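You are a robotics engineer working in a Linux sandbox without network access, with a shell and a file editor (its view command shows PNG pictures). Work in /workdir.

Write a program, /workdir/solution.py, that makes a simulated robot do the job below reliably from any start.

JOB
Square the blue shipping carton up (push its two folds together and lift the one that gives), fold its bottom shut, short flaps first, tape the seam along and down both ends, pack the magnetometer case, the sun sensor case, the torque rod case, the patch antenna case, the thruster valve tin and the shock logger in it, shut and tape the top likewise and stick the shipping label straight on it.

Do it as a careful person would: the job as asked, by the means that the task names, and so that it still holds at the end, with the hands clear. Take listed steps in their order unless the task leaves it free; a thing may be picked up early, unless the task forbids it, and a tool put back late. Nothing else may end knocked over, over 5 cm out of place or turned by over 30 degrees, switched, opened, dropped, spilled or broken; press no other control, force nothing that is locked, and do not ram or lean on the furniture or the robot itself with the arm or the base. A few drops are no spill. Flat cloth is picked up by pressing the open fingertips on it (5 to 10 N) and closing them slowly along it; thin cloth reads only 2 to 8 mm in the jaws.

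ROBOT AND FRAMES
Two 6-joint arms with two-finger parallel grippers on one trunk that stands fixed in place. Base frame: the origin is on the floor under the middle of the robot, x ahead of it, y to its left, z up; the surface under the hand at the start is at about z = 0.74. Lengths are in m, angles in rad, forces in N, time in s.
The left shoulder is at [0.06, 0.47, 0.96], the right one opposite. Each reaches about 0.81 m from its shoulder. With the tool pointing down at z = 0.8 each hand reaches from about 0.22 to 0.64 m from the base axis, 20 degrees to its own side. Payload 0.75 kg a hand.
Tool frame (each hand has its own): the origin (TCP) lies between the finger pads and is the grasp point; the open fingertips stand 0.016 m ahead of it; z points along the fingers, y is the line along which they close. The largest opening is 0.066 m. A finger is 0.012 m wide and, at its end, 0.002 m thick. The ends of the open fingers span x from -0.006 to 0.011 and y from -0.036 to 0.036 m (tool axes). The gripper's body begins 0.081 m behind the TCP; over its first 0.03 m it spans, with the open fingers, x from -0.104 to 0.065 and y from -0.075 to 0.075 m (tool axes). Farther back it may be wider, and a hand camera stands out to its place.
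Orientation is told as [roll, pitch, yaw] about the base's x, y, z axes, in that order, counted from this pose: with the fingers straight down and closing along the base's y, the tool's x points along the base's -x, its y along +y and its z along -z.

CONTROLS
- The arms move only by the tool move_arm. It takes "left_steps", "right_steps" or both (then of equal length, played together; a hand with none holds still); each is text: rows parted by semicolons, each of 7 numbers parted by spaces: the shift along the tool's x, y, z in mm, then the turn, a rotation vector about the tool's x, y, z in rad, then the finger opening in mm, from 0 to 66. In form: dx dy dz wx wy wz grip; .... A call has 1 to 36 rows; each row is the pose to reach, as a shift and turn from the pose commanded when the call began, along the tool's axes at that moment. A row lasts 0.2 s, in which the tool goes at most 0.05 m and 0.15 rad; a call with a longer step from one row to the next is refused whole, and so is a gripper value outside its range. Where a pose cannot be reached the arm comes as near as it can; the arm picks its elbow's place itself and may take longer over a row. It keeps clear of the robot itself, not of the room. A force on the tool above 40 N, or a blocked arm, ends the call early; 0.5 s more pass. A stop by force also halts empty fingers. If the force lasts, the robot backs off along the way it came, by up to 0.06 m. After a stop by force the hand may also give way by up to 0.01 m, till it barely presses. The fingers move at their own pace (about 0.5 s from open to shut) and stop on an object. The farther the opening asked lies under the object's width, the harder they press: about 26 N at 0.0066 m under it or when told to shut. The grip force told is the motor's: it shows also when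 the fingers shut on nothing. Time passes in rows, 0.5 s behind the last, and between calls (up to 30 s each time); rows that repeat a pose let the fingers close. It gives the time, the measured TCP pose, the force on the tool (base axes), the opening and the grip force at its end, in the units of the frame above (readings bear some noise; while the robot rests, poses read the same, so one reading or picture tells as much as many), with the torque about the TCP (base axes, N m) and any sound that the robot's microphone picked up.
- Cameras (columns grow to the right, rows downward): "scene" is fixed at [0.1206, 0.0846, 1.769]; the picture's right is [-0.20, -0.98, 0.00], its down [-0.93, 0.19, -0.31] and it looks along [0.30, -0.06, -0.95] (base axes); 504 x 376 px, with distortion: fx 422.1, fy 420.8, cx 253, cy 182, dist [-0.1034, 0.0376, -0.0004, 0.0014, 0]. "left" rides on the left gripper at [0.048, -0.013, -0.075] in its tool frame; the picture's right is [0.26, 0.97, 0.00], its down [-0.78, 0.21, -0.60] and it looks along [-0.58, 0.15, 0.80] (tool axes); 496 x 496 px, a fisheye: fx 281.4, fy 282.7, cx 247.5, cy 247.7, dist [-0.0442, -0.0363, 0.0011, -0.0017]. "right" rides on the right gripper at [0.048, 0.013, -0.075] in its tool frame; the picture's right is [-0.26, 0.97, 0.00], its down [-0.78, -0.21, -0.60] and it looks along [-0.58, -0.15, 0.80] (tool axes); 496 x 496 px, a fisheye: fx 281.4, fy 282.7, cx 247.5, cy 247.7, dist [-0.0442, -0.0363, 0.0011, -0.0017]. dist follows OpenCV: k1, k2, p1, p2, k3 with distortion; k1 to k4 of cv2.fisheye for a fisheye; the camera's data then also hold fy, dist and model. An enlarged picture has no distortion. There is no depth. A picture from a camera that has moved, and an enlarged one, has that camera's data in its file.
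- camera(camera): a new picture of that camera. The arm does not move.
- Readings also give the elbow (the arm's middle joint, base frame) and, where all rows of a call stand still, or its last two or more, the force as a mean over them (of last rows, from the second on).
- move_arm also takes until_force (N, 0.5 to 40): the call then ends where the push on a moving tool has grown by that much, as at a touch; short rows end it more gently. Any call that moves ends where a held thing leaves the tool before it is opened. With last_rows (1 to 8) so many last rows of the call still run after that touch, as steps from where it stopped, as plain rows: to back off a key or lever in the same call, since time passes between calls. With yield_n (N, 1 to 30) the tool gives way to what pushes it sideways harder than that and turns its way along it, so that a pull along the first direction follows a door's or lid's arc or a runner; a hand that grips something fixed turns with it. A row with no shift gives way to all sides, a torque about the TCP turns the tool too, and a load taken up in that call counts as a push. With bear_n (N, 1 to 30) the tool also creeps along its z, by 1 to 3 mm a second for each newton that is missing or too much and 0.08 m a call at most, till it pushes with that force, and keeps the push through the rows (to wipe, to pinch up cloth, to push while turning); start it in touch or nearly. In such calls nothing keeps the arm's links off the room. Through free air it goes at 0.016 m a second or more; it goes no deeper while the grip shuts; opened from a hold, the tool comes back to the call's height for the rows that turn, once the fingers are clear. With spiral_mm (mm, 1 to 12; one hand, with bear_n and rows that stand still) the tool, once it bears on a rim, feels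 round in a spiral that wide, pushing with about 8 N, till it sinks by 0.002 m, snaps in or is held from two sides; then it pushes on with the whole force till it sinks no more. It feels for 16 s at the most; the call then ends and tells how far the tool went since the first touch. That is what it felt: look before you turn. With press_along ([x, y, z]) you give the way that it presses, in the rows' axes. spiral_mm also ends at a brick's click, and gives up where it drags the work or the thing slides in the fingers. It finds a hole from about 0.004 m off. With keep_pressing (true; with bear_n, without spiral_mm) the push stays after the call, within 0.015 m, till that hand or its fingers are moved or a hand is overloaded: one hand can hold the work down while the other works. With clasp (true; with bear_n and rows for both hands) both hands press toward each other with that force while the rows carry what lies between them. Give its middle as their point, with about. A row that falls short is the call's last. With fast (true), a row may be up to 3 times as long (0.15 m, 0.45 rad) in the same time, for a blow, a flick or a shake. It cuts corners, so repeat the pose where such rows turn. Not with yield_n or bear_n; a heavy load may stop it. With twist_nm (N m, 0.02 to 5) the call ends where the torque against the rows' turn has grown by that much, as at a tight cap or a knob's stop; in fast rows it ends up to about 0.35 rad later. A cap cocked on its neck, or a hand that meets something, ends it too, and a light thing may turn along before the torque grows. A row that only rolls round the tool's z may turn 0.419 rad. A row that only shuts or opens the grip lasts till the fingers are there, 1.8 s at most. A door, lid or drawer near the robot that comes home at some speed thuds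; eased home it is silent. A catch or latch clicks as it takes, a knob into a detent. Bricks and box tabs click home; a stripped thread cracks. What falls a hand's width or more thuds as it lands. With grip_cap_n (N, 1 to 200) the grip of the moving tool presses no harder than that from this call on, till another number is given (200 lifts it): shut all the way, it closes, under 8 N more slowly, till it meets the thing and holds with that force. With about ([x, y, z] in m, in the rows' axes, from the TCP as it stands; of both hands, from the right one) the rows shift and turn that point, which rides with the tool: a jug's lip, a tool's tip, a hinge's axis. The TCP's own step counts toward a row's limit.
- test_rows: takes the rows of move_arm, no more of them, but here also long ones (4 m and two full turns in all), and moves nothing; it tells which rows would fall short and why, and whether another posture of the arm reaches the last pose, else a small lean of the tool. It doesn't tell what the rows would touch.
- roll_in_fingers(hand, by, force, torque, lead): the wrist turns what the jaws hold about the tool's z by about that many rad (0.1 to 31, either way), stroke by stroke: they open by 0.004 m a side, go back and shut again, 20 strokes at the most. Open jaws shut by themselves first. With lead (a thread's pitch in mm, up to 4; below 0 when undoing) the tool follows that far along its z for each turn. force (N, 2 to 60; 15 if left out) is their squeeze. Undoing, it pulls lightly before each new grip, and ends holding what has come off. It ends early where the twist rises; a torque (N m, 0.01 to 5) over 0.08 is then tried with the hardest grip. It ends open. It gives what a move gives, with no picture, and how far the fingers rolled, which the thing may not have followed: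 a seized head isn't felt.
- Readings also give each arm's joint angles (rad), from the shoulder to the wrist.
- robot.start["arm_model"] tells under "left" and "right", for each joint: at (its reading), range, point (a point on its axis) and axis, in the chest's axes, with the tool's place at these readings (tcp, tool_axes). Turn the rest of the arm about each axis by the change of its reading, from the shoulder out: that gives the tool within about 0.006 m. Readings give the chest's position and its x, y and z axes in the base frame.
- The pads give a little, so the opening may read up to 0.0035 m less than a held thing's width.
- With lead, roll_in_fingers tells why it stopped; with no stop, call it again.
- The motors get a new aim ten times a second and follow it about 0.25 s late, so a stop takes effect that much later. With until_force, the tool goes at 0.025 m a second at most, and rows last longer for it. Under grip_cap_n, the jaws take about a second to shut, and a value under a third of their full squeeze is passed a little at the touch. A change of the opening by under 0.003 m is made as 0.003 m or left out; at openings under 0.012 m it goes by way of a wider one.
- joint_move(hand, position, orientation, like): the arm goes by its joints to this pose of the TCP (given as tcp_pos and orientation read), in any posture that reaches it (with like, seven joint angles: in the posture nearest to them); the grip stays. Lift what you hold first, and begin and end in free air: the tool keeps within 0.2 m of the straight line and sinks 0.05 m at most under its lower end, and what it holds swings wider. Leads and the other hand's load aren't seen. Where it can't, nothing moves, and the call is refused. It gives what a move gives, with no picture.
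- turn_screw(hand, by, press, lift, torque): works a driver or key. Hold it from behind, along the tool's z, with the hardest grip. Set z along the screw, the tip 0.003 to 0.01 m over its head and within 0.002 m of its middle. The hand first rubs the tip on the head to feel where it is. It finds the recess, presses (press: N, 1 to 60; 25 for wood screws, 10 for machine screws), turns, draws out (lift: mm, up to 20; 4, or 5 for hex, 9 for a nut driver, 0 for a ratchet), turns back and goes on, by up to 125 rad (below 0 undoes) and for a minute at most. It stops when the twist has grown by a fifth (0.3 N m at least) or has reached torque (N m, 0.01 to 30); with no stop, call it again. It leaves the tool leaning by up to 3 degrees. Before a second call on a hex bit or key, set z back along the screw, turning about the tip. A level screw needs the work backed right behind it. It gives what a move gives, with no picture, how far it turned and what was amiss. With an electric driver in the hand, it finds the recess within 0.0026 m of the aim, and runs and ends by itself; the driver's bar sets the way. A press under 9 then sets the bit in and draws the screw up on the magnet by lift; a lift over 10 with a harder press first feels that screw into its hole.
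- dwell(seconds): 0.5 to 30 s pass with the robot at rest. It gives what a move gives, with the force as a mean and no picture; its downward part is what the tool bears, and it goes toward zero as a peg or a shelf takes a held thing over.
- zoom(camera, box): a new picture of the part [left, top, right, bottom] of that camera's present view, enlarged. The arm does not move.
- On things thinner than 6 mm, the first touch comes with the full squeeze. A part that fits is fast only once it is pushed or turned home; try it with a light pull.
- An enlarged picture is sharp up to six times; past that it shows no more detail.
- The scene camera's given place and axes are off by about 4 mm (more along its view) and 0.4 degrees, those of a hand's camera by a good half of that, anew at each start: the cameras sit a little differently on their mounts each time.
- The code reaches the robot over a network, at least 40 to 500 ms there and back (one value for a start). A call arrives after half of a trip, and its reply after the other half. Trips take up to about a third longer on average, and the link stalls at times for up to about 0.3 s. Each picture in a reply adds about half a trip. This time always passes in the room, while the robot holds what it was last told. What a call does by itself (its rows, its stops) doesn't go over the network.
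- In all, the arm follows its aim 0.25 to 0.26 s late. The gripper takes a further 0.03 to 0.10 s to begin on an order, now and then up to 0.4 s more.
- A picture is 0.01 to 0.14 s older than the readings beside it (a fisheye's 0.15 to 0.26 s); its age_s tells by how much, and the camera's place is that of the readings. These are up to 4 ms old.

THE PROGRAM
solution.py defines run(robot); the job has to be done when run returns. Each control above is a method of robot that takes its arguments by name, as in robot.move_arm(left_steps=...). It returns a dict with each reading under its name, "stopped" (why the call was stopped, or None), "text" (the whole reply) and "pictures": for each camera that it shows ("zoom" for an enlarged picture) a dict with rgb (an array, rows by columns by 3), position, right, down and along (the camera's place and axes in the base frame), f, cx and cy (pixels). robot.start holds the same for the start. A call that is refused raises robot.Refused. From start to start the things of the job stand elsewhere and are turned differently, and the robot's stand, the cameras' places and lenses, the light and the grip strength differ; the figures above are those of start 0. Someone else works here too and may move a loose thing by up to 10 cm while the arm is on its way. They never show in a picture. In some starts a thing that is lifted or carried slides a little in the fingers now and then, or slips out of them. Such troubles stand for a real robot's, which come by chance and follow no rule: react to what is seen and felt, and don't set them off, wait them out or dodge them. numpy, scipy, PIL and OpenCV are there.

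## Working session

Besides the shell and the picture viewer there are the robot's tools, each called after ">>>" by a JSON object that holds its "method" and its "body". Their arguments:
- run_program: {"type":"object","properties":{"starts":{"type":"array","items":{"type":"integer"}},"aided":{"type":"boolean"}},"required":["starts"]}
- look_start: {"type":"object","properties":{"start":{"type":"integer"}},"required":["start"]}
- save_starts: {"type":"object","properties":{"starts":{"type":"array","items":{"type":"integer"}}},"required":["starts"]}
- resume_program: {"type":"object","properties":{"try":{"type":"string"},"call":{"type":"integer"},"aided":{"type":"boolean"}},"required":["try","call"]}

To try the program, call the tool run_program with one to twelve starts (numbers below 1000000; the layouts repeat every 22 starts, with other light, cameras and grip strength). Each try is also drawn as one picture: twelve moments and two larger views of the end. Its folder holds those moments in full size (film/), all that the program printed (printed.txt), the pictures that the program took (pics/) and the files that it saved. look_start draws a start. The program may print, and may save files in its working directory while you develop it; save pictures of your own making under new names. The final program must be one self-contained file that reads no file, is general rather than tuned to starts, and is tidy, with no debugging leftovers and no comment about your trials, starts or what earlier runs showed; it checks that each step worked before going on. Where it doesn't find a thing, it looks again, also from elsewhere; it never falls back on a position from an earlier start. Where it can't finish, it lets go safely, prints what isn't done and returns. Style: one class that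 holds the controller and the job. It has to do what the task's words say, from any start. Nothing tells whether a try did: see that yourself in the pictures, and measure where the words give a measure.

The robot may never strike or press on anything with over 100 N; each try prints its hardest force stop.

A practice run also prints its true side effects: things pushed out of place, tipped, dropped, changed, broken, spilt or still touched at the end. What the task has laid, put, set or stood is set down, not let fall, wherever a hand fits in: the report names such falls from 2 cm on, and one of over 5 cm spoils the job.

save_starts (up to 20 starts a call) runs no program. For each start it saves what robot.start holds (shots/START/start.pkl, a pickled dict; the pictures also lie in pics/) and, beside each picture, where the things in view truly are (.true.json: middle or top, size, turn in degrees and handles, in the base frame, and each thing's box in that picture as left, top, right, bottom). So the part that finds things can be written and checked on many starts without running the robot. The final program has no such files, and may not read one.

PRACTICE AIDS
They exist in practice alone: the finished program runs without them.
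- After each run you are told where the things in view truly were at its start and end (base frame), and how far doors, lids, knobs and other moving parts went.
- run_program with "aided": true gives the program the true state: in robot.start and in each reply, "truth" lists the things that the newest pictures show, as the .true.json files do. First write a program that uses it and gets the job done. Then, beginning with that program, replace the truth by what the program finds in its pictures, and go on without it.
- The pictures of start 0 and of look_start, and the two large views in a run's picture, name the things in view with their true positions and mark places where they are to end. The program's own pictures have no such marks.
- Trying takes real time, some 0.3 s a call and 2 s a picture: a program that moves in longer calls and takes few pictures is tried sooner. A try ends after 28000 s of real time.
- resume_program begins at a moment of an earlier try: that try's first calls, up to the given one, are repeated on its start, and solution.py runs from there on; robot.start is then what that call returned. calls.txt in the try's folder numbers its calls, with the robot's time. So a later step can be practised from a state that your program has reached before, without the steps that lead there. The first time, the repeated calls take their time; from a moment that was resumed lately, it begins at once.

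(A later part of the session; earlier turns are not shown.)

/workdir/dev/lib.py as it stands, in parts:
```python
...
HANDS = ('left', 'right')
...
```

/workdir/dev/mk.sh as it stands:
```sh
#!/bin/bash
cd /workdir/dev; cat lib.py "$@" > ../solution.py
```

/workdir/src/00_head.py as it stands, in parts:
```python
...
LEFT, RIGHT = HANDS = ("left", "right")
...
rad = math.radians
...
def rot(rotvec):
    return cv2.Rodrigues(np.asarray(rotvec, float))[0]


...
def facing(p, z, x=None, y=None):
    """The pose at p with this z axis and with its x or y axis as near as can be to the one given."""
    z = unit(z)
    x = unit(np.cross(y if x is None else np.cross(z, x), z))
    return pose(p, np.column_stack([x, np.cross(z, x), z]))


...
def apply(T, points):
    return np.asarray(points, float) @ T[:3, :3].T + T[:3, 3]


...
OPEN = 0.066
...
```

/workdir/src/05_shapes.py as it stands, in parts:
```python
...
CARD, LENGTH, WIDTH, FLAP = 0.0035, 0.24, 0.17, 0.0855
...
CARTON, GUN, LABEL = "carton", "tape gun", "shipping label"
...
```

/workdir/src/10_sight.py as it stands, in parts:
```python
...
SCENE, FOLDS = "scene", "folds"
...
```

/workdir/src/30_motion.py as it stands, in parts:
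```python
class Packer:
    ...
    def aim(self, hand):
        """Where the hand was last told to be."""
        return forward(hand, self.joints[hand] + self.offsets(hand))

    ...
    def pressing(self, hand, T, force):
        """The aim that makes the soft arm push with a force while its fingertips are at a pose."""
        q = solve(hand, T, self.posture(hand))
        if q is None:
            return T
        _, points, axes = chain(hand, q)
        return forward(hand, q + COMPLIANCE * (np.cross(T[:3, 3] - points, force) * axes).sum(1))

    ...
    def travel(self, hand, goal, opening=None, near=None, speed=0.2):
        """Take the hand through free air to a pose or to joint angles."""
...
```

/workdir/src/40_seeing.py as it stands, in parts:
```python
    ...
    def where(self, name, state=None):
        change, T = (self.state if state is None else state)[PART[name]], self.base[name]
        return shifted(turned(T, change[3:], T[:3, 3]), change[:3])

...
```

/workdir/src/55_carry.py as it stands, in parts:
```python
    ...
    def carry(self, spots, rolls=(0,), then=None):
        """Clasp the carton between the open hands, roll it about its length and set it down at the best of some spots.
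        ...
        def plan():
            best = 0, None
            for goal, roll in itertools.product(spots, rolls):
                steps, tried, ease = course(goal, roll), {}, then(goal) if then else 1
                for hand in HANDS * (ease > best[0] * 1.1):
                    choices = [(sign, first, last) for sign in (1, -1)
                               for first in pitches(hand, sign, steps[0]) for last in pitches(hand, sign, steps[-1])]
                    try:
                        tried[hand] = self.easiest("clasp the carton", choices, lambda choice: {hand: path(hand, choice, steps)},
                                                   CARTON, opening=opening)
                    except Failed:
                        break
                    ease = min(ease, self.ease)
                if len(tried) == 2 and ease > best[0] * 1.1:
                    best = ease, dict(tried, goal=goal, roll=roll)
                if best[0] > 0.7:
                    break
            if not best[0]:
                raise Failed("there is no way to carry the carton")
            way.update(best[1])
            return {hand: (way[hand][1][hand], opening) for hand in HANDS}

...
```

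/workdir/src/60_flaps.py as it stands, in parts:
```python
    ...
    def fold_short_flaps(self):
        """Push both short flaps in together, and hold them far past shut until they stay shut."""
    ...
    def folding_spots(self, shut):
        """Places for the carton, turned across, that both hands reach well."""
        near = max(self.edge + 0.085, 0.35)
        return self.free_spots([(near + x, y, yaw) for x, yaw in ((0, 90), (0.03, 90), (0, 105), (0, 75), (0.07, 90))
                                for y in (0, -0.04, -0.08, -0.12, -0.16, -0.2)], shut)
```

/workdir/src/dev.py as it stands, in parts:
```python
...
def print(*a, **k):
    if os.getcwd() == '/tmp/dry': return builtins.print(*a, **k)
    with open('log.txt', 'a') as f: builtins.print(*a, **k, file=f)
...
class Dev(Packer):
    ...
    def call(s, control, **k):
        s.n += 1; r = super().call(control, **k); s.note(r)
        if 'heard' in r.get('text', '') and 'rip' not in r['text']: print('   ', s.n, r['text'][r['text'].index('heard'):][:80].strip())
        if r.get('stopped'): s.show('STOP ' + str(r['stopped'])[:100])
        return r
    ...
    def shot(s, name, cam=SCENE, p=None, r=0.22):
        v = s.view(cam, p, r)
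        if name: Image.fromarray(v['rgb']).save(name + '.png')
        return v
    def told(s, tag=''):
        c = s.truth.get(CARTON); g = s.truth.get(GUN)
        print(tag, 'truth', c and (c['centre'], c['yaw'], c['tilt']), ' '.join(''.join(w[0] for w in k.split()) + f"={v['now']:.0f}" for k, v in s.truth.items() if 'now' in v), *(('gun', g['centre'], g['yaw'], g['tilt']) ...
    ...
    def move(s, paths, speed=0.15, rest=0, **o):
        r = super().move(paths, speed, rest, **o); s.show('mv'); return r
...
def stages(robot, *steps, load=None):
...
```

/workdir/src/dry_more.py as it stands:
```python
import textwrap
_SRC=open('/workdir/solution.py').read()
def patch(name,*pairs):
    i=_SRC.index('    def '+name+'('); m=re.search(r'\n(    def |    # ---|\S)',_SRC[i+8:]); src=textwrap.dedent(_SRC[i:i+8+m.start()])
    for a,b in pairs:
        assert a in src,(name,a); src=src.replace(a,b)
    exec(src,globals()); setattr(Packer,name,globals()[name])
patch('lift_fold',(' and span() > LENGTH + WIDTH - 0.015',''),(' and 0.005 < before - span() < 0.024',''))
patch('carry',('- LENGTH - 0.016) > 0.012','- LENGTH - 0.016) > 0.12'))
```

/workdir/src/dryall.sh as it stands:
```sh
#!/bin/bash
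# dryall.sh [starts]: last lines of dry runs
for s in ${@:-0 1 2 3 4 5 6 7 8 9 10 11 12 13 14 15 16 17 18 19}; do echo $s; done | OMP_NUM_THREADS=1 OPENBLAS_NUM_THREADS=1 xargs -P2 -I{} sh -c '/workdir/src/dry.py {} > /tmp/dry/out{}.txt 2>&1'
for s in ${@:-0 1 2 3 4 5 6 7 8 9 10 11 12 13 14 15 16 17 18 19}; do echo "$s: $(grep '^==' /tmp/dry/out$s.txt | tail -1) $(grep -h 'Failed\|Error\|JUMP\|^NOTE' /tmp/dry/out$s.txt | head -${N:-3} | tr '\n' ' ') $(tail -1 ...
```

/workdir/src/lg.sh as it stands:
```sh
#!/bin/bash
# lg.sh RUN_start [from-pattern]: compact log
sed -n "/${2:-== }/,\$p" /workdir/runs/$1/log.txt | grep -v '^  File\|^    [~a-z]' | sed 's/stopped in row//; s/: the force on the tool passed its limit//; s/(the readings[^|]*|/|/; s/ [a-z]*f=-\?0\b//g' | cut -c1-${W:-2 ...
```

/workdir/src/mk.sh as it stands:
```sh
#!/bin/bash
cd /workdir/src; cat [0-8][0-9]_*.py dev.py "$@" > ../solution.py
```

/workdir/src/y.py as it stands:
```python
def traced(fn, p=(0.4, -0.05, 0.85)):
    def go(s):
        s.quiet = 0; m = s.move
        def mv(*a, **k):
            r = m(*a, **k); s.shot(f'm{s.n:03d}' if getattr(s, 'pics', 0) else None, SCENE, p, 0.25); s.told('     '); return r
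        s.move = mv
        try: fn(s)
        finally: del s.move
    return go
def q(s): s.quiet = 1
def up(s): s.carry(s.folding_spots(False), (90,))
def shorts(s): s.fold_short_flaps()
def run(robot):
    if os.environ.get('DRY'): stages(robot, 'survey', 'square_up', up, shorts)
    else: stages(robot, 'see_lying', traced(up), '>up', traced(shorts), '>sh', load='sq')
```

```bash
cd /workdir/src; sed -i 's/for hand in HANDS \* (ease > best\[0\] \* 1.1):/for hand in HANDS if ease > best[0] * 1.1 else ():/' 55_carry.py; ./mk.sh y.py; ./dryall.sh 14; grep clasp /tmp/dry/out14.txt
```

```text
14: == shorts  dry end 14 175.7
  easiest clasp the carton [1, 30, -35.0] {'l': (0.97, [-0.4, 0.7, 2.1, -1.7, 1.5, 1.2])}
  easiest clasp the carton [1, 30, 35.0] {'r': (0.54, [0.2, 0.7, 2.3, -1.1, -1.5, -1.4])}
  easiest clasp the carton [1, 30, -35.0] {'l': (0.97, [-0.4, 0.7, 2.1, -1.7, 1.5, 1.2])}
  easiest clasp the carton [1, 30, 35.0] {'r': (0.54, [0.2, 0.7, 2.3, -1.1, -1.5, -1.4])}
  easiest clasp the carton [1, 30, -35.0] {'l': (0.97, [-0.4, 0.7, 2.1, -1.7, 1.5, 1.2])}
  easiest clasp the carton [1, 30, 35.0] {'r': (0.54, [0.2, 0.7, 2.3, -1.1, -1.5, -1.4])}
  easiest clasp the carton [1, 30, -35.0] {'l': (0.97, [-0.4, 0.7, 2.1, -1.7, 1.5, 1.2])}
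  easiest clasp the carton [1, 30, 35.0] {'r': (0.54, [0.2, 0.7, 2.3, -1.1, -1.5, -1.4])}
  easiest clasp the carton [1, 30, -35.0] {'l': (0.97, [-0.4, 0.7, 2.1, -1.7, 1.5, 1.2])}
  easiest clasp the carton [1, 30, 35.0] {'r': (0.54, [0.2, 0.7, 2.3, -1.1, -1.5, -1.4])}
  easiest clasp the carton [1, 30, -35.0] {'l': (0.97, [-0.4, 0.7, 2.1, -1.7, 1.5, 1.2])}
  easiest clasp the carton [1, 30, 35.0] {'r': (0.54, [0.2, 0.7, 2.3, -1.1, -1.5, -1.4])}
  easiest clasp the carton [1, 30, -35.0] {'l': (0.97, [-0.4, 0.7, 2.1, -1.7, 1.5, 1.2])}
  easiest clasp the carton [1, 30, 35.0] {'r': (0.54, [0.2, 0.7, 2.3, -1.1, -1.5, -1.4])}
  easiest clasp the carton [1, 30, -35.0] {'l': (0.97, [-0.4, 0.7, 2.1, -1.7, 1.5, 1.2])}
  easiest clasp the carton [1, 30, 35.0] {'r': (0.54, [0.2, 0.7, 2.3, -1.1, -1.5, -1.4])}
  easiest clasp the carton [1, 30, -35.0] {'l': (0.97, [-0.4, 0.7, 2.1, -1.7, 1.5, 1.2])}
  easiest clasp the carton [1, 30, 35.0] {'r': (0.54, [0.2, 0.7, 2.3, -1.1, -1.5, -1.4])}
  easiest clasp the carton [1, 30, -35.0] {'l': (0.97, [-0.4, 0.7, 2.1, -1.7, 1.5, 1.2])}
  easiest clasp the carton [1, 30, 35.0] {'r': (0.54, [0.2, 0.7, 2.3, -1.1, -1.5, -1.4])}
  easiest clasp the carton [1, 30, -35.0] {'l': (0.97, [-0.4, 0.7, 2.1, -1.7, 1.5, 1.2])}
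  easiest clasp the carton [1, 30, 35.0] {'r': (0.54, [0.2, 0.7, 2.3, -1.1, -1.5, -1.4])}
  easiest clasp the carton [1, 30, -35.0] {'l': (0.97, [-0.4, 0.7, 2.1, -1.7, 1.5, 1.2])}
  easiest clasp the carton [1, 30, 35.0] {'r': (0.54, [0.2, 0.7, 2.3, -1.1, -1.5, -1.4])}
  easiest clasp the carton [1, 30, -35.0] {'l': (0.97, [-0.4, 0.7, 2.1, -1.7, 1.5, 1.2])}
  easiest clasp the carton [1, 30, 35.0] {'r': (0.54, [0.2, 0.7, 2.3, -1.1, -1.5, -1.4])}
  easiest clasp the carton [1, 30, -35.0] {'l': (0.97, [-0.4, 0.7, 2.1, -1.7, 1.5, 1.2])}
  easiest clasp the carton [1, 30, 35.0] {'r': (0.54, [0.2, 0.7, 2.3, -1.1, -1.5, -1.4])}
  easiest clasp the carton [1, 30, -35.0] {'l': (0.97, [-0.4, 0.7, 2.1, -1.7, 1.5, 1.2])}
  easiest clasp the carton [1, 30, 35.0] {'r': (0.54, [0.2, 0.7, 2.3, -1.1, -1.5, -1.4])}
  easiest clasp the carton [1, 30, -35.0] {'l': (0.97, [-0.4, 0.7, 2.1, -1.7, 1.5, 1.2])}
  easiest clasp the carton [1, 30, 35.0] {'r': (0.54, [0.2, 0.7, 2.3, -1.1, -1.5, -1.4])}
  easiest clasp the carton [1, 30, -35.0] {'l': (0.97, [-0.4, 0.7, 2.1, -1.7, 1.5, 1.2])}
  easiest clasp the carton [1, 30, 35.0] {'r': (0.54, [0.2, 0.7, 2.3, -1.1, -1.5, -1.4])}
```

>>> {"method": "resume_program", "body": {"try": "064_start0", "call": 100, "aided": true}}

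```text
start 0: the program ran to its end; ended at 268 s after 37 calls; force stops 1, the hardest at 41 N; side effects: none; picture: runs/066_start0/film.png
truly, at the start (base frame, m): blue shipping carton middle [0.391, -0.018, 0.742], turned -96.0 degrees; magnetometer case middle [0.532, 0.235, 0.754], turned -41.0 degrees; blue shipping carton inside top [0.346, -0.013, 0.828], turned -96.0 degrees; sun sensor case middle [0.585, 0.082, 0.753], turned 87.0 degrees; torque rod case middle [0.401, 0.359, 0.754], turned -23.0 degrees; patch antenna case middle [0.442, 0.157, 0.751], turned 100.0 degrees; thruster valve tin middle [0.304, 0.316, 0.756], turned 8.0 degrees; shock logger middle [0.334, 0.212, 0.75], turned 44.0 degrees; shipping label middle [0.658, -0.363, 0.815], turned -92.0 degrees; blue shipping carton left wall middle [0.394, 0.017, 0.749], turned to 2.0 degrees (shut 90.0, open 0.0); blue shipping carton left top flap middle [0.484, 0.008, 0.749], turned to 0.0 degrees (shut 90.0, open 0.0); blue shipping carton left bottom flap middle [0.305, 0.026, 0.749], turned to 0.0 degrees (shut 90.0, open 0.0); blue shipping carton back bottom flap middle [0.28, -0.177, 0.752], turned to 0.0 degrees (shut 90.0, open 0.0); blue shipping carton front bottom flap middle [0.297, -0.008, 0.742], turned to 0.0 degrees (shut 90.0, open 0.0); blue shipping carton back wall middle [0.374, -0.187, 0.752], turned to 178.0 degrees (shut 90.0, open 0.0); blue shipping carton front top flap middle [0.484, -0.027, 0.742], turned to 0.0 degrees (shut 90.0, open 0.0)
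truly, at the end (base frame, m): blue shipping carton middle [0.287, -0.04, 0.876], turned -92.0 degrees; magnetometer case middle [0.532, 0.235, 0.754], turned -41.0 degrees; blue shipping carton inside top [0.374, -0.043, 0.921], turned -92.0 degrees; sun sensor case middle [0.585, 0.082, 0.753], turned 87.0 degrees; torque rod case middle [0.401, 0.359, 0.754], turned -23.0 degrees; patch antenna case middle [0.442, 0.157, 0.751], turned 100.0 degrees; thruster valve tin middle [0.304, 0.316, 0.756], turned 8.0 degrees; shock logger middle [0.334, 0.212, 0.75], turned 44.0 degrees; shipping label middle [0.658, -0.363, 0.815], turned -92.0 degrees
truly, parts that move: blue shipping carton left wall turns from 90 (shut) to 0 (open) degrees: 2 at the start, 2 to 91.3 on the way, 89.8 at the end; blue shipping carton left top flap turns from 90 (shut) to 0 (open) degrees: 0 at the start, -0.1 to 0 on the way, -0.1 at the end; blue shipping carton left bottom flap turns from 90 (shut) to 0 (open) degrees: 0 at the start, 0 to 150.3 on the way, 91.5 at the end; blue shipping carton back bottom flap turns from 90 (shut) to 0 (open) degrees: 0 at the start, 0 to 0 on the way, -0 at the end; blue shipping carton front bottom flap turns from 90 (shut) to 0 (open) degrees: 0 at the start, 0 to 0.2 on the way, 0.1 at the end; blue shipping carton back wall turns from 90 (shut) to 0 (open) degrees: 178 at the start, 88.8 to 178 on the way, 90.2 at the end; blue shipping carton front top flap turns from 90 (shut) to 0 (open) degrees: 0 at the start, 0 to 0.2 on the way, 0.2 at the end; blue shipping carton back top flap turns from 90 (shut) to 0 (open) degrees: 0 at the start, 0 to 1 on the way, 1 at the end
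```

```bash
cd /workdir/src; ./lg.sh 066_start0
```

```text
== see_lying
 [101] fit carton scene 0.83 [ 0.376 -0.111 0.828] 83.8 [92. 0. 1. -0. 1.] 
 truth ([0.38, -0.114, 0.742], -96.0, 0) lw=91 bw=89 rw=91
== go
 easiest clasp the carton [1, 15, -35.0] {'l': (0.97, [-0.5, 0.9, 1.6, -1.7, 1.5, 0.9])}
 easiest clasp the carton [1, 0, 35.0] {'r': (0.91, [-0.0, 0.6, 2.4, -1.5, -1.6, -1.4])}
 [106] fit carton left 0.91 [ 0.376 -0.113 0.828] 84.4 [92. 2. 0. -0. 1.] [ 0.3 -0.2 -0.1 -1. 2. -0.1]
 [108] fit carton right 1.03 [ 0.377 -0.112 0.828] 84.9 [92. 1. 1. -0. 1.] [-0.1 0.3 -0.7 1.2 1.8 1.8]
[109] t=193 mv | l [0.382 0.011 0.872] e[6 5 0] F[-5 12 4] g59.6 | r [ 0.362 -0.235 0.87 ] e[ 5 -5 0] F[ -3 -10 4] g59.9 truth ([0.383, -0.114, 0.742], -96.0, 0) lw=90 bw=90 rw=90
[111] t=201 mv | l [0.393 0.085 0.918] e[6 5 3] F[5 4 1] g59.9 | r [ 0.395 -0.165 0.922] e[ 7 -5 8] F[ -1 -10 4] g59.9 truth ([0.279, -0.042, 0.876], -91.0, 90) lw=91 lbf=2 bw=90 rw=91 rbf=1
[113] t=203 STOP 6 (right hand) at 41 N | l [0.404 0.086 0.918] e[17 6 36] F[0 2 5] g59.9 | r [ 0.406 -0.167 0.922] e[18 -7 40] F[-1 -4 4] g59.9
[115] t=205 mv | l [0.403 0.086 0.918] e[0 0 0] F[-2 2 1] g59.9 | r [ 0.406 -0.167 0.922] e[0 0 0] F[-1 -1 1] g59.9 truth ([0.29, -0.043, 0.876], -91.0, 90) lw=91 lbf=2 bw=90 rw=91 rbf=1
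[117] t=208 mv | l [0.391 0.122 0.878] e[-1 -1 0] F[ 6 -4 -3] g59.6 | r [ 0.391 -0.203 0.877] e[-1 0 -1] F[ 5 2 -4] g59.9 truth ([0.288, -0.043, 0.876], -91.0, 90) lw=91 lbf=2 bw=89 rw=91 rbf=1
 [121] fit carton scene 0.90 [ 0.369 -0.043 0.876] 88.8 [91. 0. -0. -1. 5.] 
 truth ([0.288, -0.043, 0.876], -91.0, 90) lw=91 lbf=2 bw=89 btf=1 rw=91 rbf=1
== >up
checkpoint up call 121
== go
 easiest fold the short flaps 0 {'l': (0.99, [-0.5, 0.1, 1.9, -0.8, 0.9, -0.0])}
 easiest fold the short flaps 0 {'r': (0.99, [0.3, -0.0, 2.1, 0.9, 1.0, -0.1])}
 [125] fit carton left 0.91 [ 0.372 -0.043 0.876] 87.7 [91. 0. -0. -1. 5.] [ 0.3 -0.1 0. -0.7 1.7 0.2]
 [127] fit carton right 0.89 [ 0.375 -0.042 0.876] 88.3 [91. -0. -0. -0. 5.] [-0.1 0.2 -0.5 1. 1.3 1.8]
[128] t=237 mv | l [0.379 0.075 0.863] e[ 1 -3 5] F[ 1 -3 6] g60.5 | r [ 0.371 -0.158 0.866] e[2 3 5] F[1 3 6] g60.5 truth ([0.287, -0.04, 0.876], -92.0, 90) lw=90 lbf=147 bw=90 btf=1 rw=90 rbf=145
[131] t=255 mv | l [0.378 0.056 0.916] e[1 0 0] F[ 0 1 -4] g59.9 | r [ 0.372 -0.141 0.916] e[ 1 0 -1] F[ 0 0 -4] g59.9 truth ([0.287, -0.04, 0.876], -92.0, 90) lw=90 lbf=92 bw=90 btf=1 rw=90 rbf=91
[133] t=257 mv | l [0.377 0.056 1.007] e[0 0 0] F[ 0 0 -4] g59.6 | r [ 0.372 -0.141 1.007] e[0 0 0] F[ 0 0 -3] g59.9 truth ([0.287, -0.04, 0.876], -92.0, 90) lw=90 lbf=92 bw=90 btf=1 rw=90 rbf=91
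 [137] fit carton scene 0.95 [ 0.372 -0.042 0.876] 88.3 [90. 2. 84. -3. 89.] 
 truth ([0.287, -0.04, 0.876], -92.0, 90) lw=90 lbf=92 bw=90 btf=1 rw=90 rbf=91
== >sh
checkpoint sh call 137
[137] t=268 end | l [0.149 0.611 1.042] e[-2 0 -1] F[0 2 2] g59.6 | r [ 0.151 -0.611 1.043] e[1 0 0] F[ 3 -3 2] g59.9
```

View /workdir/runs/066_start0/film.png

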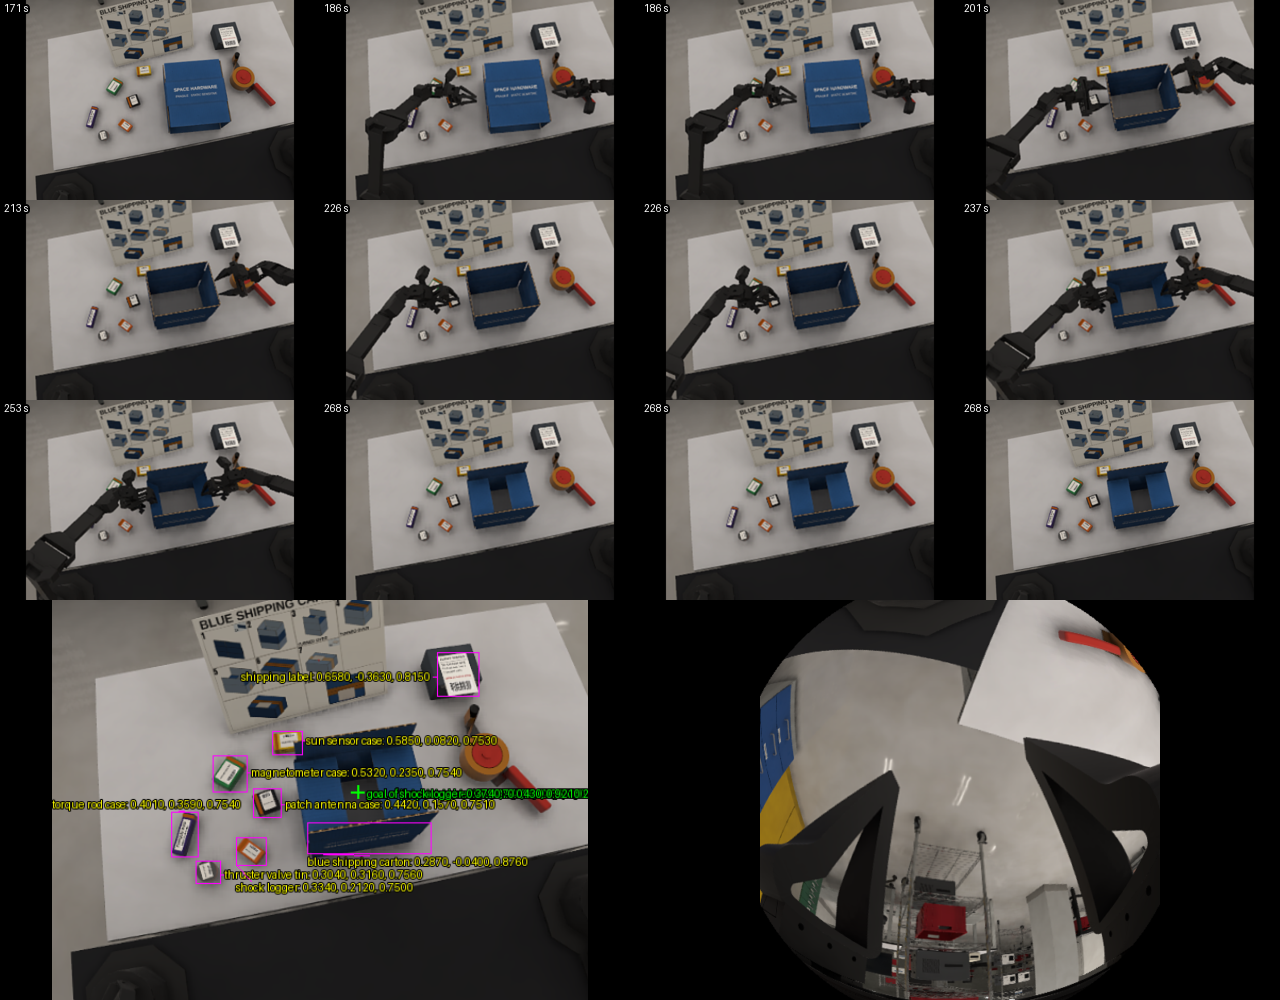

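```bash
cd /workdir/src; cat > tr.py <<'E'
def traced(fn, p=(0.4, -0.05, 0.85), split=0):
    def go(s):
        s.quiet = 0; m = s.move
        def mv(paths, *a, **k):
            n = max(len(v) if isinstance(v, list) else 0 for v in paths.values())
            for i in range(0, n, split) if split and n > split else [None]:
                r = m(paths if i is None else {h: v[i:i + split] for h, v in paths.items()}, *a, **k)
                s.shot(f'm{s.n:03d}' if getattr(s, 'pics', 0) else None, SCENE, p, 0.25); s.told('     ')
                if not r: break
            return r
        s.move = mv
        try: fn(s)
        finally: del s.move
    go.__name__ = getattr(fn, '__name__', 'go')
    return go
def q(s): s.quiet = 1
def pics(s): s.pics = 1
E
sed -i 's/dev.py "\$@"/dev.py tr.py "$@"/' mk.sh
cat > y.py <<'E'
def up(s): s.carry(s.folding_spots(False), (90,))
def shorts(s): s.fold_short_flaps()
def run(robot):
    if os.environ.get('DRY'): stages(robot, 'survey', 'square_up', up, shorts)
    else: stages(robot, 'see_lying', pics, traced(up, split=3), load='sq')
E
./mk.sh y.py
```

```text
(no output)
```

>>> {"method": "resume_program", "body": {"try": "064_start0", "call": 100, "aided": true}}

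```text
start 0: the program ran to its end; ended at 245 s after 56 calls; force stops 0; side effects: none; picture: runs/067_start0/film.png
truly, at the start (base frame, m): blue shipping carton middle [0.391, -0.018, 0.742], turned -96.0 degrees; magnetometer case middle [0.532, 0.235, 0.754], turned -41.0 degrees; blue shipping carton inside top [0.346, -0.013, 0.828], turned -96.0 degrees; sun sensor case middle [0.585, 0.082, 0.753], turned 87.0 degrees; torque rod case middle [0.401, 0.359, 0.754], turned -23.0 degrees; patch antenna case middle [0.442, 0.157, 0.751], turned 100.0 degrees; thruster valve tin middle [0.304, 0.316, 0.756], turned 8.0 degrees; shock logger middle [0.334, 0.212, 0.75], turned 44.0 degrees; shipping label middle [0.658, -0.363, 0.815], turned -92.0 degrees; blue shipping carton left wall middle [0.394, 0.017, 0.749], turned to 2.0 degrees (shut 90.0, open 0.0); blue shipping carton left top flap middle [0.484, 0.008, 0.749], turned to 0.0 degrees (shut 90.0, open 0.0); blue shipping carton left bottom flap middle [0.305, 0.026, 0.749], turned to 0.0 degrees (shut 90.0, open 0.0); blue shipping carton back bottom flap middle [0.28, -0.177, 0.752], turned to 0.0 degrees (shut 90.0, open 0.0); blue shipping carton front bottom flap middle [0.297, -0.008, 0.742], turned to 0.0 degrees (shut 90.0, open 0.0); blue shipping carton back wall middle [0.374, -0.187, 0.752], turned to 178.0 degrees (shut 90.0, open 0.0); blue shipping carton front top flap middle [0.484, -0.027, 0.742], turned to 0.0 degrees (shut 90.0, open 0.0)
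truly, at the end (base frame, m): blue shipping carton middle [0.27, -0.044, 0.876], turned -71.0 degrees; magnetometer case middle [0.532, 0.235, 0.754], turned -41.0 degrees; blue shipping carton inside top [0.352, -0.016, 0.921], turned -71.0 degrees; sun sensor case middle [0.585, 0.082, 0.753], turned 87.0 degrees; torque rod case middle [0.401, 0.359, 0.754], turned -23.0 degrees; patch antenna case middle [0.442, 0.157, 0.751], turned 100.0 degrees; thruster valve tin middle [0.304, 0.316, 0.756], turned 8.0 degrees; shock logger middle [0.334, 0.212, 0.75], turned 44.0 degrees; shipping label middle [0.658, -0.363, 0.815], turned -92.0 degrees; blue shipping carton front bottom flap middle [0.27, -0.044, 0.97], turned to 0.1 degrees (shut 90.0, open 0.0); blue shipping carton right bottom flap middle [0.396, -0.156, 0.966], turned to 1.4 degrees (shut 90.0, open 0.0); blue shipping carton right wall middle [0.396, -0.157, 0.876], turned to 71.9 degrees (shut 90.0, open 0.0); blue shipping carton back bottom flap middle [0.444, -0.04, 0.97], turned to 0.1 degrees (shut 90.0, open 0.0); blue shipping carton right top flap middle [0.396, -0.157, 0.787], turned to 0.0 degrees (shut 90.0, open 0.0); blue shipping carton front top flap middle [0.271, -0.044, 0.783], turned to 0.8 degrees (shut 90.0, open 0.0); blue shipping carton left bottom flap middle [0.318, 0.072, 0.966], turned to 1.4 degrees (shut 90.0, open 0.0)
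truly, parts that move: blue shipping carton left wall turns from 90 (shut) to 0 (open) degrees: 2 at the start, 2 to 91.2 on the way, 71.9 at the end; blue shipping carton left top flap turns from 90 (shut) to 0 (open) degrees: 0 at the start, 0 to 0 on the way, -0 at the end; blue shipping carton left bottom flap turns from 90 (shut) to 0 (open) degrees: 0 at the start, 0 to 1.8 on the way, 1.4 at the end; blue shipping carton back bottom flap turns from 90 (shut) to 0 (open) degrees: 0 at the start, 0 to 0.1 on the way, 0.1 at the end; blue shipping carton front bottom flap turns from 90 (shut) to 0 (open) degrees: 0 at the start, 0 to 0.2 on the way, 0.1 at the end; blue shipping carton back wall turns from 90 (shut) to 0 (open) degrees: 178 at the start, 88.8 to 178 on the way, 108.1 at the end; blue shipping carton front top flap turns from 90 (shut) to 0 (open) degrees: 0 at the start, 0 to 0.8 on the way, 0.8 at the end; blue shipping carton back top flap turns from 90 (shut) to 0 (open) degrees: 0 at the start, 0 to 0.2 on the way, 0.2 at the end
```

```bash
cd /workdir/src; ./lg.sh 067_start0
```

```text
== see_lying
 [101] fit carton scene 0.83 [ 0.376 -0.111 0.828] 83.8 [92. 0. 1. -0. 1.] 
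 truth ([0.38, -0.114, 0.742], -96.0, 0) lw=91 bw=89 rw=91
== pics
 truth ([0.38, -0.114, 0.742], -96.0, 0) lw=91 bw=89 rw=91
== up
 easiest clasp the carton [1, 15, -35.0] {'l': (0.97, [-0.5, 0.9, 1.6, -1.7, 1.5, 0.9])}
 easiest clasp the carton [1, 0, 35.0] {'r': (0.91, [-0.0, 0.6, 2.4, -1.5, -1.6, -1.4])}
 [106] fit carton left 0.92 [ 0.376 -0.114 0.828] 84.4 [92. 1. 0. 0. 1.] [ 0.3 -0.2 -0.1 -1. 2. -0.1]
 [108] fit carton right 1.03 [ 0.377 -0.113 0.828] 84.8 [92. 1. 0. -0. 1.] [-0.1 0.3 -0.7 1.2 1.8 1.8]
[109] t=193 mv | l [0.382 0.011 0.872] e[6 5 0] F[-6 13 3] g59.9 | r [ 0.362 -0.235 0.87 ] e[ 5 -5 -1] F[ -4 -10 4] g59.9 truth ([0.383, -0.114, 0.742], -96.0, 0) lw=90 bw=90 rw=90
[111] t=195 mv | l [0.381 0.019 0.923] e[ 5 5 -3] F[ 6 4 -5] g59.6 | r [ 0.367 -0.228 0.925] e[ 4 -5 0] F[-2 -9 -5] g59.6 truth ([0.385, -0.105, 0.795], -95.0, 1) lw=89 bw=91 rw=89
[113] t=197 mv | l [0.383 0.031 0.959] e[ 6 5 -3] F[ 4 5 -4] g59.6 | r [ 0.377 -0.215 0.961] e[ 5 -5 0] F[-1 -9 -4] g59.6 truth ([0.39, -0.093, 0.831], -93.0, 1) lw=89 bw=91 rw=89
[115] t=199 mv | l [0.384 0.043 0.997] e[ 6 6 -1] F[ 5 6 -3] g59.6 | r [ 0.386 -0.204 0.997] e[ 5 -6 0] F[ 0 -10 -4] g59.6 truth ([0.396, -0.08, 0.868], -91.0, 1) lw=89 bw=91 rw=89
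[117] t=201 mv | l [0.408 0.042 0.995] e[6 6 1] F[-6 13 2] g59.6 | r [ 0.411 -0.204 0.994] e[ 6 -7 1] F[ -4 -10 1] g59.6 truth ([0.348, -0.081, 0.882], -90.0, 34) lw=89 bw=91 rw=89
[119] t=203 mv | l [0.426 0.043 0.978] e[7 7 1] F[-5 11 2] g59.6 | r [ 0.428 -0.204 0.975] e[ 6 -8 -1] F[ -5 -10 0] g59.6 truth ([0.316, -0.08, 0.918], -90.0, 67) lw=90 bw=90 rw=90
[121] t=206 mv | l [0.425 0.049 0.952] e[ 7 6 -2] F[ 5 5 -4] g59.6 | r [ 0.426 -0.198 0.951] e[ 6 -8 -1] F[ 5 -8 -3] g59.9 truth ([0.301, -0.075, 0.94], -90.0, 90) lw=90 bw=90 rw=90
[123] t=207 mv | l [0.401 0.068 0.93 ] e[ 2 2 -1] F[ 4 -1 -3] g59.6 | r [ 0.402 -0.175 0.929] e[ 1 -2 0] F[ 6 0 -3] g59.9 truth ([0.272, -0.057, 0.876], -75.0, 90) lw=76 lbf=2 bw=104 rw=76 rbf=2
[125] t=209 mv | l [0.388 0.08 0.917] e[1 0 2] F[ 6 -2 -1] g59.6 | r [ 0.389 -0.161 0.916] e[ 1 -1 2] F[ 0 0 -3] g59.9 truth ([0.271, -0.044, 0.876], -72.0, 90) lw=73 lbf=1 bw=107 rw=73 rbf=2
[127] t=211 mv | l [0.386 0.08 0.882] e[0 0 0] F[1 0 2] g59.6 | r [ 0.388 -0.16 0.882] e[0 1 0] F[ 2 -1 2] g59.9 truth ([0.27, -0.044, 0.876], -71.0, 90) lw=72 lbf=1 bw=108 rw=72 rbf=1
[129] t=214 mv | l [0.391 0.123 0.878] e[-1 0 0] F[ 5 -3 -3] g59.6 | r [ 0.391 -0.203 0.877] e[-1 0 -1] F[ 6 3 -3] g59.9 truth ([0.27, -0.044, 0.876], -71.0, 90) lw=72 lbf=1 bw=108 rw=72 rbf=1
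 [133] fit carton scene 0.42 [ 0.354 -0.045 0.876] 107.2 [82. 3. -4. -1. 8.] 
 [135] fit carton scene 0.46 [ 0.358 -0.04 0.876] 109.0 [86. 7. -1. -3. -0.] 
 [136] fit carton scene 0.27 [ 0.188 -0.078 0.876] 109.1 [90. 3. 0. -0. 1.] 
 [138] fit carton scene 0.46 [ 0.358 -0.039 0.876] 109.0 [85. 7. -1. -3. -4.] 
 [139] fit carton scene 0.26 [ 0.187 -0.076 0.876] 109.0 [91. 3. 0. -0. 1.] 
 [146] fit carton scene 0.43 [ 0.357 -0.036 0.876] 108.9 [87. 7. -0. -3. 0.] 
 [147] fit carton scene 0.34 [ 0.52 -0.007 0.876] 109.1 [90. 1. -4. -0. 1.] 
 [148] fit carton scene 0.12 [0.608 0.04 0.876] 75.6 [91. 4. -4. 2. -5.] 
 [149] fit carton scene 0.07 [0.782 0.167 0.876] 66.1 [89. 1. 0. -0. 1.] 
 [154] fit carton right 0.38 [0.409 0.029 0.876] 102.3 [90. 5. 2. -0. 1.] [-0. 0.2 -0.9 1.2 1.2 2.1]
 [156] fit carton right 0.20 [ 0.326 -0.11 0.876] 78.3 [90. 3. -4. -4. -1.] [-0.1 0.4 -0.4 1.1 1.8 2. ]
Traceback (most recent call last): ~~~~^^^ ~~^^^ ~~~~~~~^^^^^^^^^^^^^^^^^^^^^^^^^^^^^^^
<run_path>.Failed: the carton is nowhere to be seen

[156] t=244 end | l [0.148 0.609 1.042] e[-3 -2 -1] F[0 1 0] g59.6 | r [ 0.221 -0.212 1.001] e[-2 0 -3] F[-1 -1 0] g59.9
```

```bash
cd /workdir/src; cat > y3.py <<'E'
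def test(s):
    T = s.where(CARTON)
    def C(h, pitch, out=0, up=0, sign=1):
        y = T[:3, 1] * sign; n = T[:3, 0] * (1 if h == LEFT else -1); p = rad(pitch) * np.sign(np.cross(y, n)[2])
        return facing(apply(T, (0, 0, 0.0 + up)) + n * (LENGTH / 2 + CARD + 0.008 * abs(math.sin(p)) + out), rot(y * p) @ -n, y=y)
    def S(h, pitch, up=0, F=9): return s.pressing(h, C(h, pitch, 0, up), T[:3, 0] * (-F if h == LEFT else F))
    def rep(t): s.shot(None, SCENE, (0.4, -0.05, 0.85), 0.25); s.told('     ' + t)
    for h in HANDS: s.travel(h, C(h, 0, 0.035), OPEN)
    for pitch in (0, 12, 24, 36):
        s.move({h: [C(h, pitch, 0.02), C(h, pitch, 0.006), S(h, pitch)] for h in HANDS}, 0.04); rep(f'p{pitch}')
        s.move({h: S(h, pitch, 0.02) for h in HANDS}, 0.04); rep('up'); s.call('dwell', seconds=4); rep('wait')
        s.move({h: [S(h, pitch, 0), C(h, pitch, 0.02)] for h in HANDS}, 0.04)
def run(robot): stages(robot, test, load='up')
E
./mk.sh y3.py; ./dry.py 0 | cut -c1-200 | head
```

```text
from /workdir/runs/066_start0/up.pkl
== test
dry end 0 56.5
```

>>> {"method": "resume_program", "body": {"try": "066_start0", "call": 121, "aided": true}}

```text
start 0: the program ran to its end; ended at 285 s after 31 calls; force stops 1, the hardest at 41 N; side effects: none; picture: runs/068_start0/film.png
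truly, at the start (base frame, m): blue shipping carton middle [0.391, -0.018, 0.742], turned -96.0 degrees; magnetometer case middle [0.532, 0.235, 0.754], turned -41.0 degrees; blue shipping carton inside top [0.346, -0.013, 0.828], turned -96.0 degrees; sun sensor case middle [0.585, 0.082, 0.753], turned 87.0 degrees; torque rod case middle [0.401, 0.359, 0.754], turned -23.0 degrees; patch antenna case middle [0.442, 0.157, 0.751], turned 100.0 degrees; thruster valve tin middle [0.304, 0.316, 0.756], turned 8.0 degrees; shock logger middle [0.334, 0.212, 0.75], turned 44.0 degrees; shipping label middle [0.658, -0.363, 0.815], turned -92.0 degrees; blue shipping carton left wall middle [0.394, 0.017, 0.749], turned to 2.0 degrees (shut 90.0, open 0.0); blue shipping carton left top flap middle [0.484, 0.008, 0.749], turned to 0.0 degrees (shut 90.0, open 0.0); blue shipping carton left bottom flap middle [0.305, 0.026, 0.749], turned to 0.0 degrees (shut 90.0, open 0.0); blue shipping carton back bottom flap middle [0.28, -0.177, 0.752], turned to 0.0 degrees (shut 90.0, open 0.0); blue shipping carton front bottom flap middle [0.297, -0.008, 0.742], turned to 0.0 degrees (shut 90.0, open 0.0); blue shipping carton back wall middle [0.374, -0.187, 0.752], turned to 178.0 degrees (shut 90.0, open 0.0); blue shipping carton front top flap middle [0.484, -0.027, 0.742], turned to 0.0 degrees (shut 90.0, open 0.0)
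truly, at the end (base frame, m): blue shipping carton middle [0.269, -0.043, 0.876], turned -72.0 degrees; magnetometer case middle [0.532, 0.235, 0.754], turned -41.0 degrees; blue shipping carton inside top [0.352, -0.016, 0.921], turned -72.0 degrees; sun sensor case middle [0.585, 0.082, 0.753], turned 87.0 degrees; torque rod case middle [0.401, 0.359, 0.754], turned -23.0 degrees; patch antenna case middle [0.442, 0.157, 0.751], turned 100.0 degrees; thruster valve tin middle [0.304, 0.316, 0.756], turned 8.0 degrees; shock logger middle [0.334, 0.212, 0.75], turned 44.0 degrees; shipping label middle [0.658, -0.363, 0.815], turned -92.0 degrees; blue shipping carton right wall middle [0.392, -0.161, 0.876], turned to 70.6 degrees (shut 90.0, open 0.0); blue shipping carton left wall middle [0.319, 0.072, 0.876], turned to 70.6 degrees (shut 90.0, open 0.0); blue shipping carton right bottom flap middle [0.392, -0.16, 0.966], turned to 1.2 degrees (shut 90.0, open 0.0); blue shipping carton right top flap middle [0.392, -0.16, 0.787], turned to 0.1 degrees (shut 90.0, open 0.0); blue shipping carton left bottom flap middle [0.319, 0.071, 0.966], turned to 1.4 degrees (shut 90.0, open 0.0); blue shipping carton left top flap middle [0.319, 0.072, 0.787], turned to -0.1 degrees (shut 90.0, open 0.0); blue shipping carton back wall middle [0.442, -0.046, 0.876], turned to 109.4 degrees (shut 90.0, open 0.0)
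truly, parts that move: blue shipping carton left wall turns from 90 (shut) to 0 (open) degrees: 2 at the start, 2 to 91.3 on the way, 70.6 at the end; blue shipping carton left top flap turns from 90 (shut) to 0 (open) degrees: 0 at the start, -0.1 to 0 on the way, -0.1 at the end; blue shipping carton left bottom flap turns from 90 (shut) to 0 (open) degrees: 0 at the start, 0 to 1.5 on the way, 1.4 at the end; blue shipping carton back bottom flap turns from 90 (shut) to 0 (open) degrees: 0 at the start, 0 to 0 on the way, -0 at the end; blue shipping carton front bottom flap turns from 90 (shut) to 0 (open) degrees: 0 at the start, 0 to 0.2 on the way, 0.2 at the end; blue shipping carton back wall turns from 90 (shut) to 0 (open) degrees: 178 at the start, 88.8 to 178 on the way, 109.4 at the end; blue shipping carton front top flap turns from 90 (shut) to 0 (open) degrees: 0 at the start, -0.7 to 0 on the way, -0.7 at the end; blue shipping carton back top flap turns from 90 (shut) to 0 (open) degrees: 0 at the start, 0 to 1 on the way, 1 at the end
```

```bash
cd /workdir/src; ./lg.sh 068_start0
```

```text
== test
[125] t=241 mv | l [0.372 0.08 0.877] e[6 5 0] F[-4 10 2] g65.8 | r [ 0.368 -0.166 0.875] e[ 5 -6 -2] F[ -3 -10 2] g65.8 p0 truth ([0.29, -0.042, 0.877], -91.0, 90) lw=90 lbf=2 bw=90 ftf=-1 btf=1 rw=90 rbf=1
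[127] t=242 mv | l [0.371 0.08 0.895] e[ 5 6 -3] F[ 4 7 -5] g65.8 | r [ 0.367 -0.166 0.894] e[ 4 -5 -3] F[ 2 -8 -6] g65.8 up truth ([0.289, -0.042, 0.895], -91.0, 90) lw=90 lbf=2 bw=90 ftf=-1 btf=1 rw=90 rbf=1 wait truth ([0.288, -0.042, 0.895], -91.0, 90) lw=90 lbf=1 bw=90 ftf=-1 btf=1 rw=90 rbf=1
[131] t=250 mv | l [0.371 0.1 0.877] e[-1 0 1] F[ 4 -2 -6] g65.8 | r [ 0.366 -0.186 0.876] e[-1 0 0] F[ 3 0 -5] g65.8
[132] t=252 mv | l [0.372 0.081 0.877] e[ 6 5 -2] F[-4 12 3] g65.8 | r [ 0.367 -0.167 0.874] e[ 4 -5 -4] F[ -4 -11 0] g65.8 p12 truth ([0.293, -0.042, 0.877], -91.0, 90) lw=90 lbf=1 bw=90 ftf=-1 btf=1 rw=90 rbf=1
[134] t=254 mv | l [0.371 0.081 0.895] e[ 4 5 -4] F[ 5 5 -5] g65.8 | r [ 0.365 -0.167 0.894] e[ 2 -5 -4] F[ 2 -6 -5] g65.8 up truth ([0.291, -0.043, 0.896], -91.0, 90) lw=90 lbf=1 bw=90 ftf=-1 btf=1 rw=90 rbf=1 wait truth ([0.29, -0.043, 0.895], -91.0, 90) lw=90 lbf=1 bw=90 ftf=-1 btf=1 rw=90 rbf=1
[138] t=261 mv | l [0.371 0.102 0.875] e[-2 0 -1] F[ 3 -2 -4] g65.8 | r [ 0.366 -0.187 0.875] e[-1 0 0] F[ 5 2 -4] g65.8
[139] t=264 mv | l [0.372 0.082 0.877] e[ 5 5 -3] F[-3 10 2] g65.8 | r [ 0.367 -0.168 0.877] e[ 4 -5 -2] F[-4 -9 2] g65.8 p24 truth ([0.293, -0.043, 0.876], -90.0, 90) lw=89 lbf=1 bw=91 ftf=-1 btf=1 rw=89 rbf=1
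[141] t=266 mv | l [0.369 0.078 0.899] e[ 3 1 -1] F[ 0 1 -3] g65.8 | r [ 0.365 -0.164 0.898] e[ 2 0 -1] F[-1 -1 -4] g65.8 up truth ([0.27, -0.042, 0.876], -76.0, 90) lw=74 lbf=1 bw=106 ftf=-1 btf=1 rw=74 rbf=1 wait truth ([0.269, -0.042, 0.876], -75.0, 90) lw=73 lbf=1 bw=107 ftf=-1 btf=1 rw=73 rbf=1
[145] t=273 mv | l [0.371 0.104 0.875] e[-1 0 -1] F[ 4 -3 -3] g65.8 | r [ 0.366 -0.189 0.877] e[-1 0 1] F[ 5 1 -4] g65.8
[146] t=276 mv | l [0.368 0.078 0.88 ] e[ 1 1 -1] F[-4 4 2] g65.8 | r [ 0.365 -0.164 0.88 ] e[2 0 1] F[-4 -3 1] g65.8 p36 truth ([0.269, -0.042, 0.876], -74.0, 90) lw=72 lbf=1 bw=108 ftf=-1 btf=1 rw=72 rbf=1
[148] t=277 mv | l [0.367 0.077 0.9 ] e[0 0 0] F[-1 1 -3] g65.8 | r [ 0.363 -0.164 0.899] e[0 1 0] F[ 0 -1 -3] g65.8 up truth ([0.269, -0.042, 0.876], -74.0, 90) lw=71 lbf=1 bw=109 ftf=-1 btf=1 rw=71 rbf=1 wait truth ([0.269, -0.042, 0.876], -73.0, 90) lw=71 lbf=1 bw=109 ftf=-1 btf=1 rw=71 rbf=1
[152] t=285 mv | l [0.372 0.106 0.875] e[-1 0 -1] F[ 5 -3 -3] g65.8 | r [ 0.366 -0.191 0.876] e[0 0 0] F[ 5 2 -4] g65.8
 truth ([0.269, -0.043, 0.876], -72.0, 90) lw=71 lbf=1 bw=109 ftf=-1 btf=1 rw=71 rbf=1
[152] t=285 end | l [0.372 0.106 0.875] e[-1 0 -1] F[ 5 -3 -3] g65.8 | r [ 0.366 -0.191 0.876] e[0 0 0] F[ 5 2 -4] g65.8
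```

```bash
cd /workdir/src; cat > y3.py <<'E'
def test(s):
    T = s.where(CARTON)
    def C(h, pitch, out=0, up=0):
        y = T[:3, 1] * sign[h]; n = T[:3, 0] * (1 if h == LEFT else -1); p = rad(pitch) * np.sign(np.cross(y, n)[2])
        return facing(apply(T, (0, 0, 0.0 + up)) + n * (LENGTH / 2 + CARD + 0.008 * abs(math.sin(p)) + out), rot(y * p) @ -n, y=y)
    def S(h, pitch, up=0, F=9): return s.pressing(h, C(h, pitch, 0, up), T[:3, 0] * (-F if h == LEFT else F))
    def rep(t): s.shot(None, SCENE, (0.4, -0.05, 0.85), 0.25); s.told('     ' + t)
    sign = SIGN
    for h in HANDS: s.travel(h, C(h, P[0], 0.035), OPEN); print(h, 'x up', s.aim(h)[2, 0])
    for pitch in P:
        s.move({h: [C(h, pitch, 0.02), C(h, pitch, 0.006), S(h, pitch)] for h in HANDS}, 0.04); rep(f'p{pitch}')
        s.move({h: S(h, pitch, 0.02) for h in HANDS}, 0.04); rep('up'); s.call('dwell', seconds=2); rep('wait')
        s.move({h: [S(h, pitch, 0), C(h, pitch, 0.02)] for h in HANDS}, 0.04)
SIGN = {LEFT: 1, RIGHT: -1}; P = (18, 26, 34, 42, 50)
def run(robot): stages(robot, test, load='up')
E
./mk.sh y3.py; ./dry.py 0 | cut -c1-200 | head
```

```text
from /workdir/runs/066_start0/up.pkl
== test
left x up 0.9510565162951538
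right x up 0.9510565162951536
dry end 0 57.50000000000001
```

>>> {"method": "resume_program", "body": {"try": "066_start0", "call": 121, "aided": true}}

```text
start 0: the program ran to its end; ended at 287 s after 39 calls; force stops 0; side effects: none; picture: runs/069_start0/film.png
truly, at the start (base frame, m): blue shipping carton middle [0.391, -0.018, 0.742], turned -96.0 degrees; magnetometer case middle [0.532, 0.235, 0.754], turned -41.0 degrees; blue shipping carton inside top [0.346, -0.013, 0.828], turned -96.0 degrees; sun sensor case middle [0.585, 0.082, 0.753], turned 87.0 degrees; torque rod case middle [0.401, 0.359, 0.754], turned -23.0 degrees; patch antenna case middle [0.442, 0.157, 0.751], turned 100.0 degrees; thruster valve tin middle [0.304, 0.316, 0.756], turned 8.0 degrees; shock logger middle [0.334, 0.212, 0.75], turned 44.0 degrees; shipping label middle [0.658, -0.363, 0.815], turned -92.0 degrees; blue shipping carton left wall middle [0.394, 0.017, 0.749], turned to 2.0 degrees (shut 90.0, open 0.0); blue shipping carton left top flap middle [0.484, 0.008, 0.749], turned to 0.0 degrees (shut 90.0, open 0.0); blue shipping carton left bottom flap middle [0.305, 0.026, 0.749], turned to 0.0 degrees (shut 90.0, open 0.0); blue shipping carton back bottom flap middle [0.28, -0.177, 0.752], turned to 0.0 degrees (shut 90.0, open 0.0); blue shipping carton front bottom flap middle [0.297, -0.008, 0.742], turned to 0.0 degrees (shut 90.0, open 0.0); blue shipping carton back wall middle [0.374, -0.187, 0.752], turned to 178.0 degrees (shut 90.0, open 0.0); blue shipping carton front top flap middle [0.484, -0.027, 0.742], turned to 0.0 degrees (shut 90.0, open 0.0)
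truly, at the end (base frame, m): blue shipping carton middle [0.298, -0.042, 0.876], turned -69.0 degrees; magnetometer case middle [0.532, 0.235, 0.754], turned -41.0 degrees; blue shipping carton inside top [0.379, -0.011, 0.921], turned -69.0 degrees; sun sensor case middle [0.585, 0.082, 0.753], turned 87.0 degrees; torque rod case middle [0.401, 0.359, 0.754], turned -23.0 degrees; patch antenna case middle [0.442, 0.157, 0.751], turned 100.0 degrees; thruster valve tin middle [0.304, 0.316, 0.756], turned 8.0 degrees; shock logger middle [0.334, 0.212, 0.75], turned 44.0 degrees; shipping label middle [0.658, -0.363, 0.815], turned -92.0 degrees; blue shipping carton left wall middle [0.343, 0.07, 0.876], turned to 67.0 degrees (shut 90.0, open 0.0); blue shipping carton right wall middle [0.428, -0.158, 0.876], turned to 67.0 degrees (shut 90.0, open 0.0); blue shipping carton left bottom flap middle [0.343, 0.069, 0.966], turned to 1.4 degrees (shut 90.0, open 0.0); blue shipping carton right bottom flap middle [0.427, -0.157, 0.966], turned to 1.2 degrees (shut 90.0, open 0.0); blue shipping carton left top flap middle [0.343, 0.07, 0.787], turned to -0.1 degrees (shut 90.0, open 0.0); blue shipping carton right top flap middle [0.427, -0.158, 0.787], turned to 0.1 degrees (shut 90.0, open 0.0); blue shipping carton back wall middle [0.472, -0.047, 0.876], turned to 113.0 degrees (shut 90.0, open 0.0)
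truly, parts that move: blue shipping carton left wall turns from 90 (shut) to 0 (open) degrees: 2 at the start, 2 to 91.2 on the way, 67 at the end; blue shipping carton left top flap turns from 90 (shut) to 0 (open) degrees: 0 at the start, -0.1 to 0 on the way, -0.1 at the end; blue shipping carton left bottom flap turns from 90 (shut) to 0 (open) degrees: 0 at the start, 0 to 1.5 on the way, 1.4 at the end; blue shipping carton back bottom flap turns from 90 (shut) to 0 (open) degrees: 0 at the start, 0 to 0 on the way, -0 at the end; blue shipping carton front bottom flap turns from 90 (shut) to 0 (open) degrees: 0 at the start, 0 to 0.2 on the way, 0.1 at the end; blue shipping carton back wall turns from 90 (shut) to 0 (open) degrees: 178 at the start, 88.8 to 178 on the way, 113 at the end; blue shipping carton front top flap turns from 90 (shut) to 0 (open) degrees: 0 at the start, 0 to 0 on the way, 0 at the end; blue shipping carton back top flap turns from 90 (shut) to 0 (open) degrees: 1 at the start, 1 to 1 on the way, 1 at the end
```

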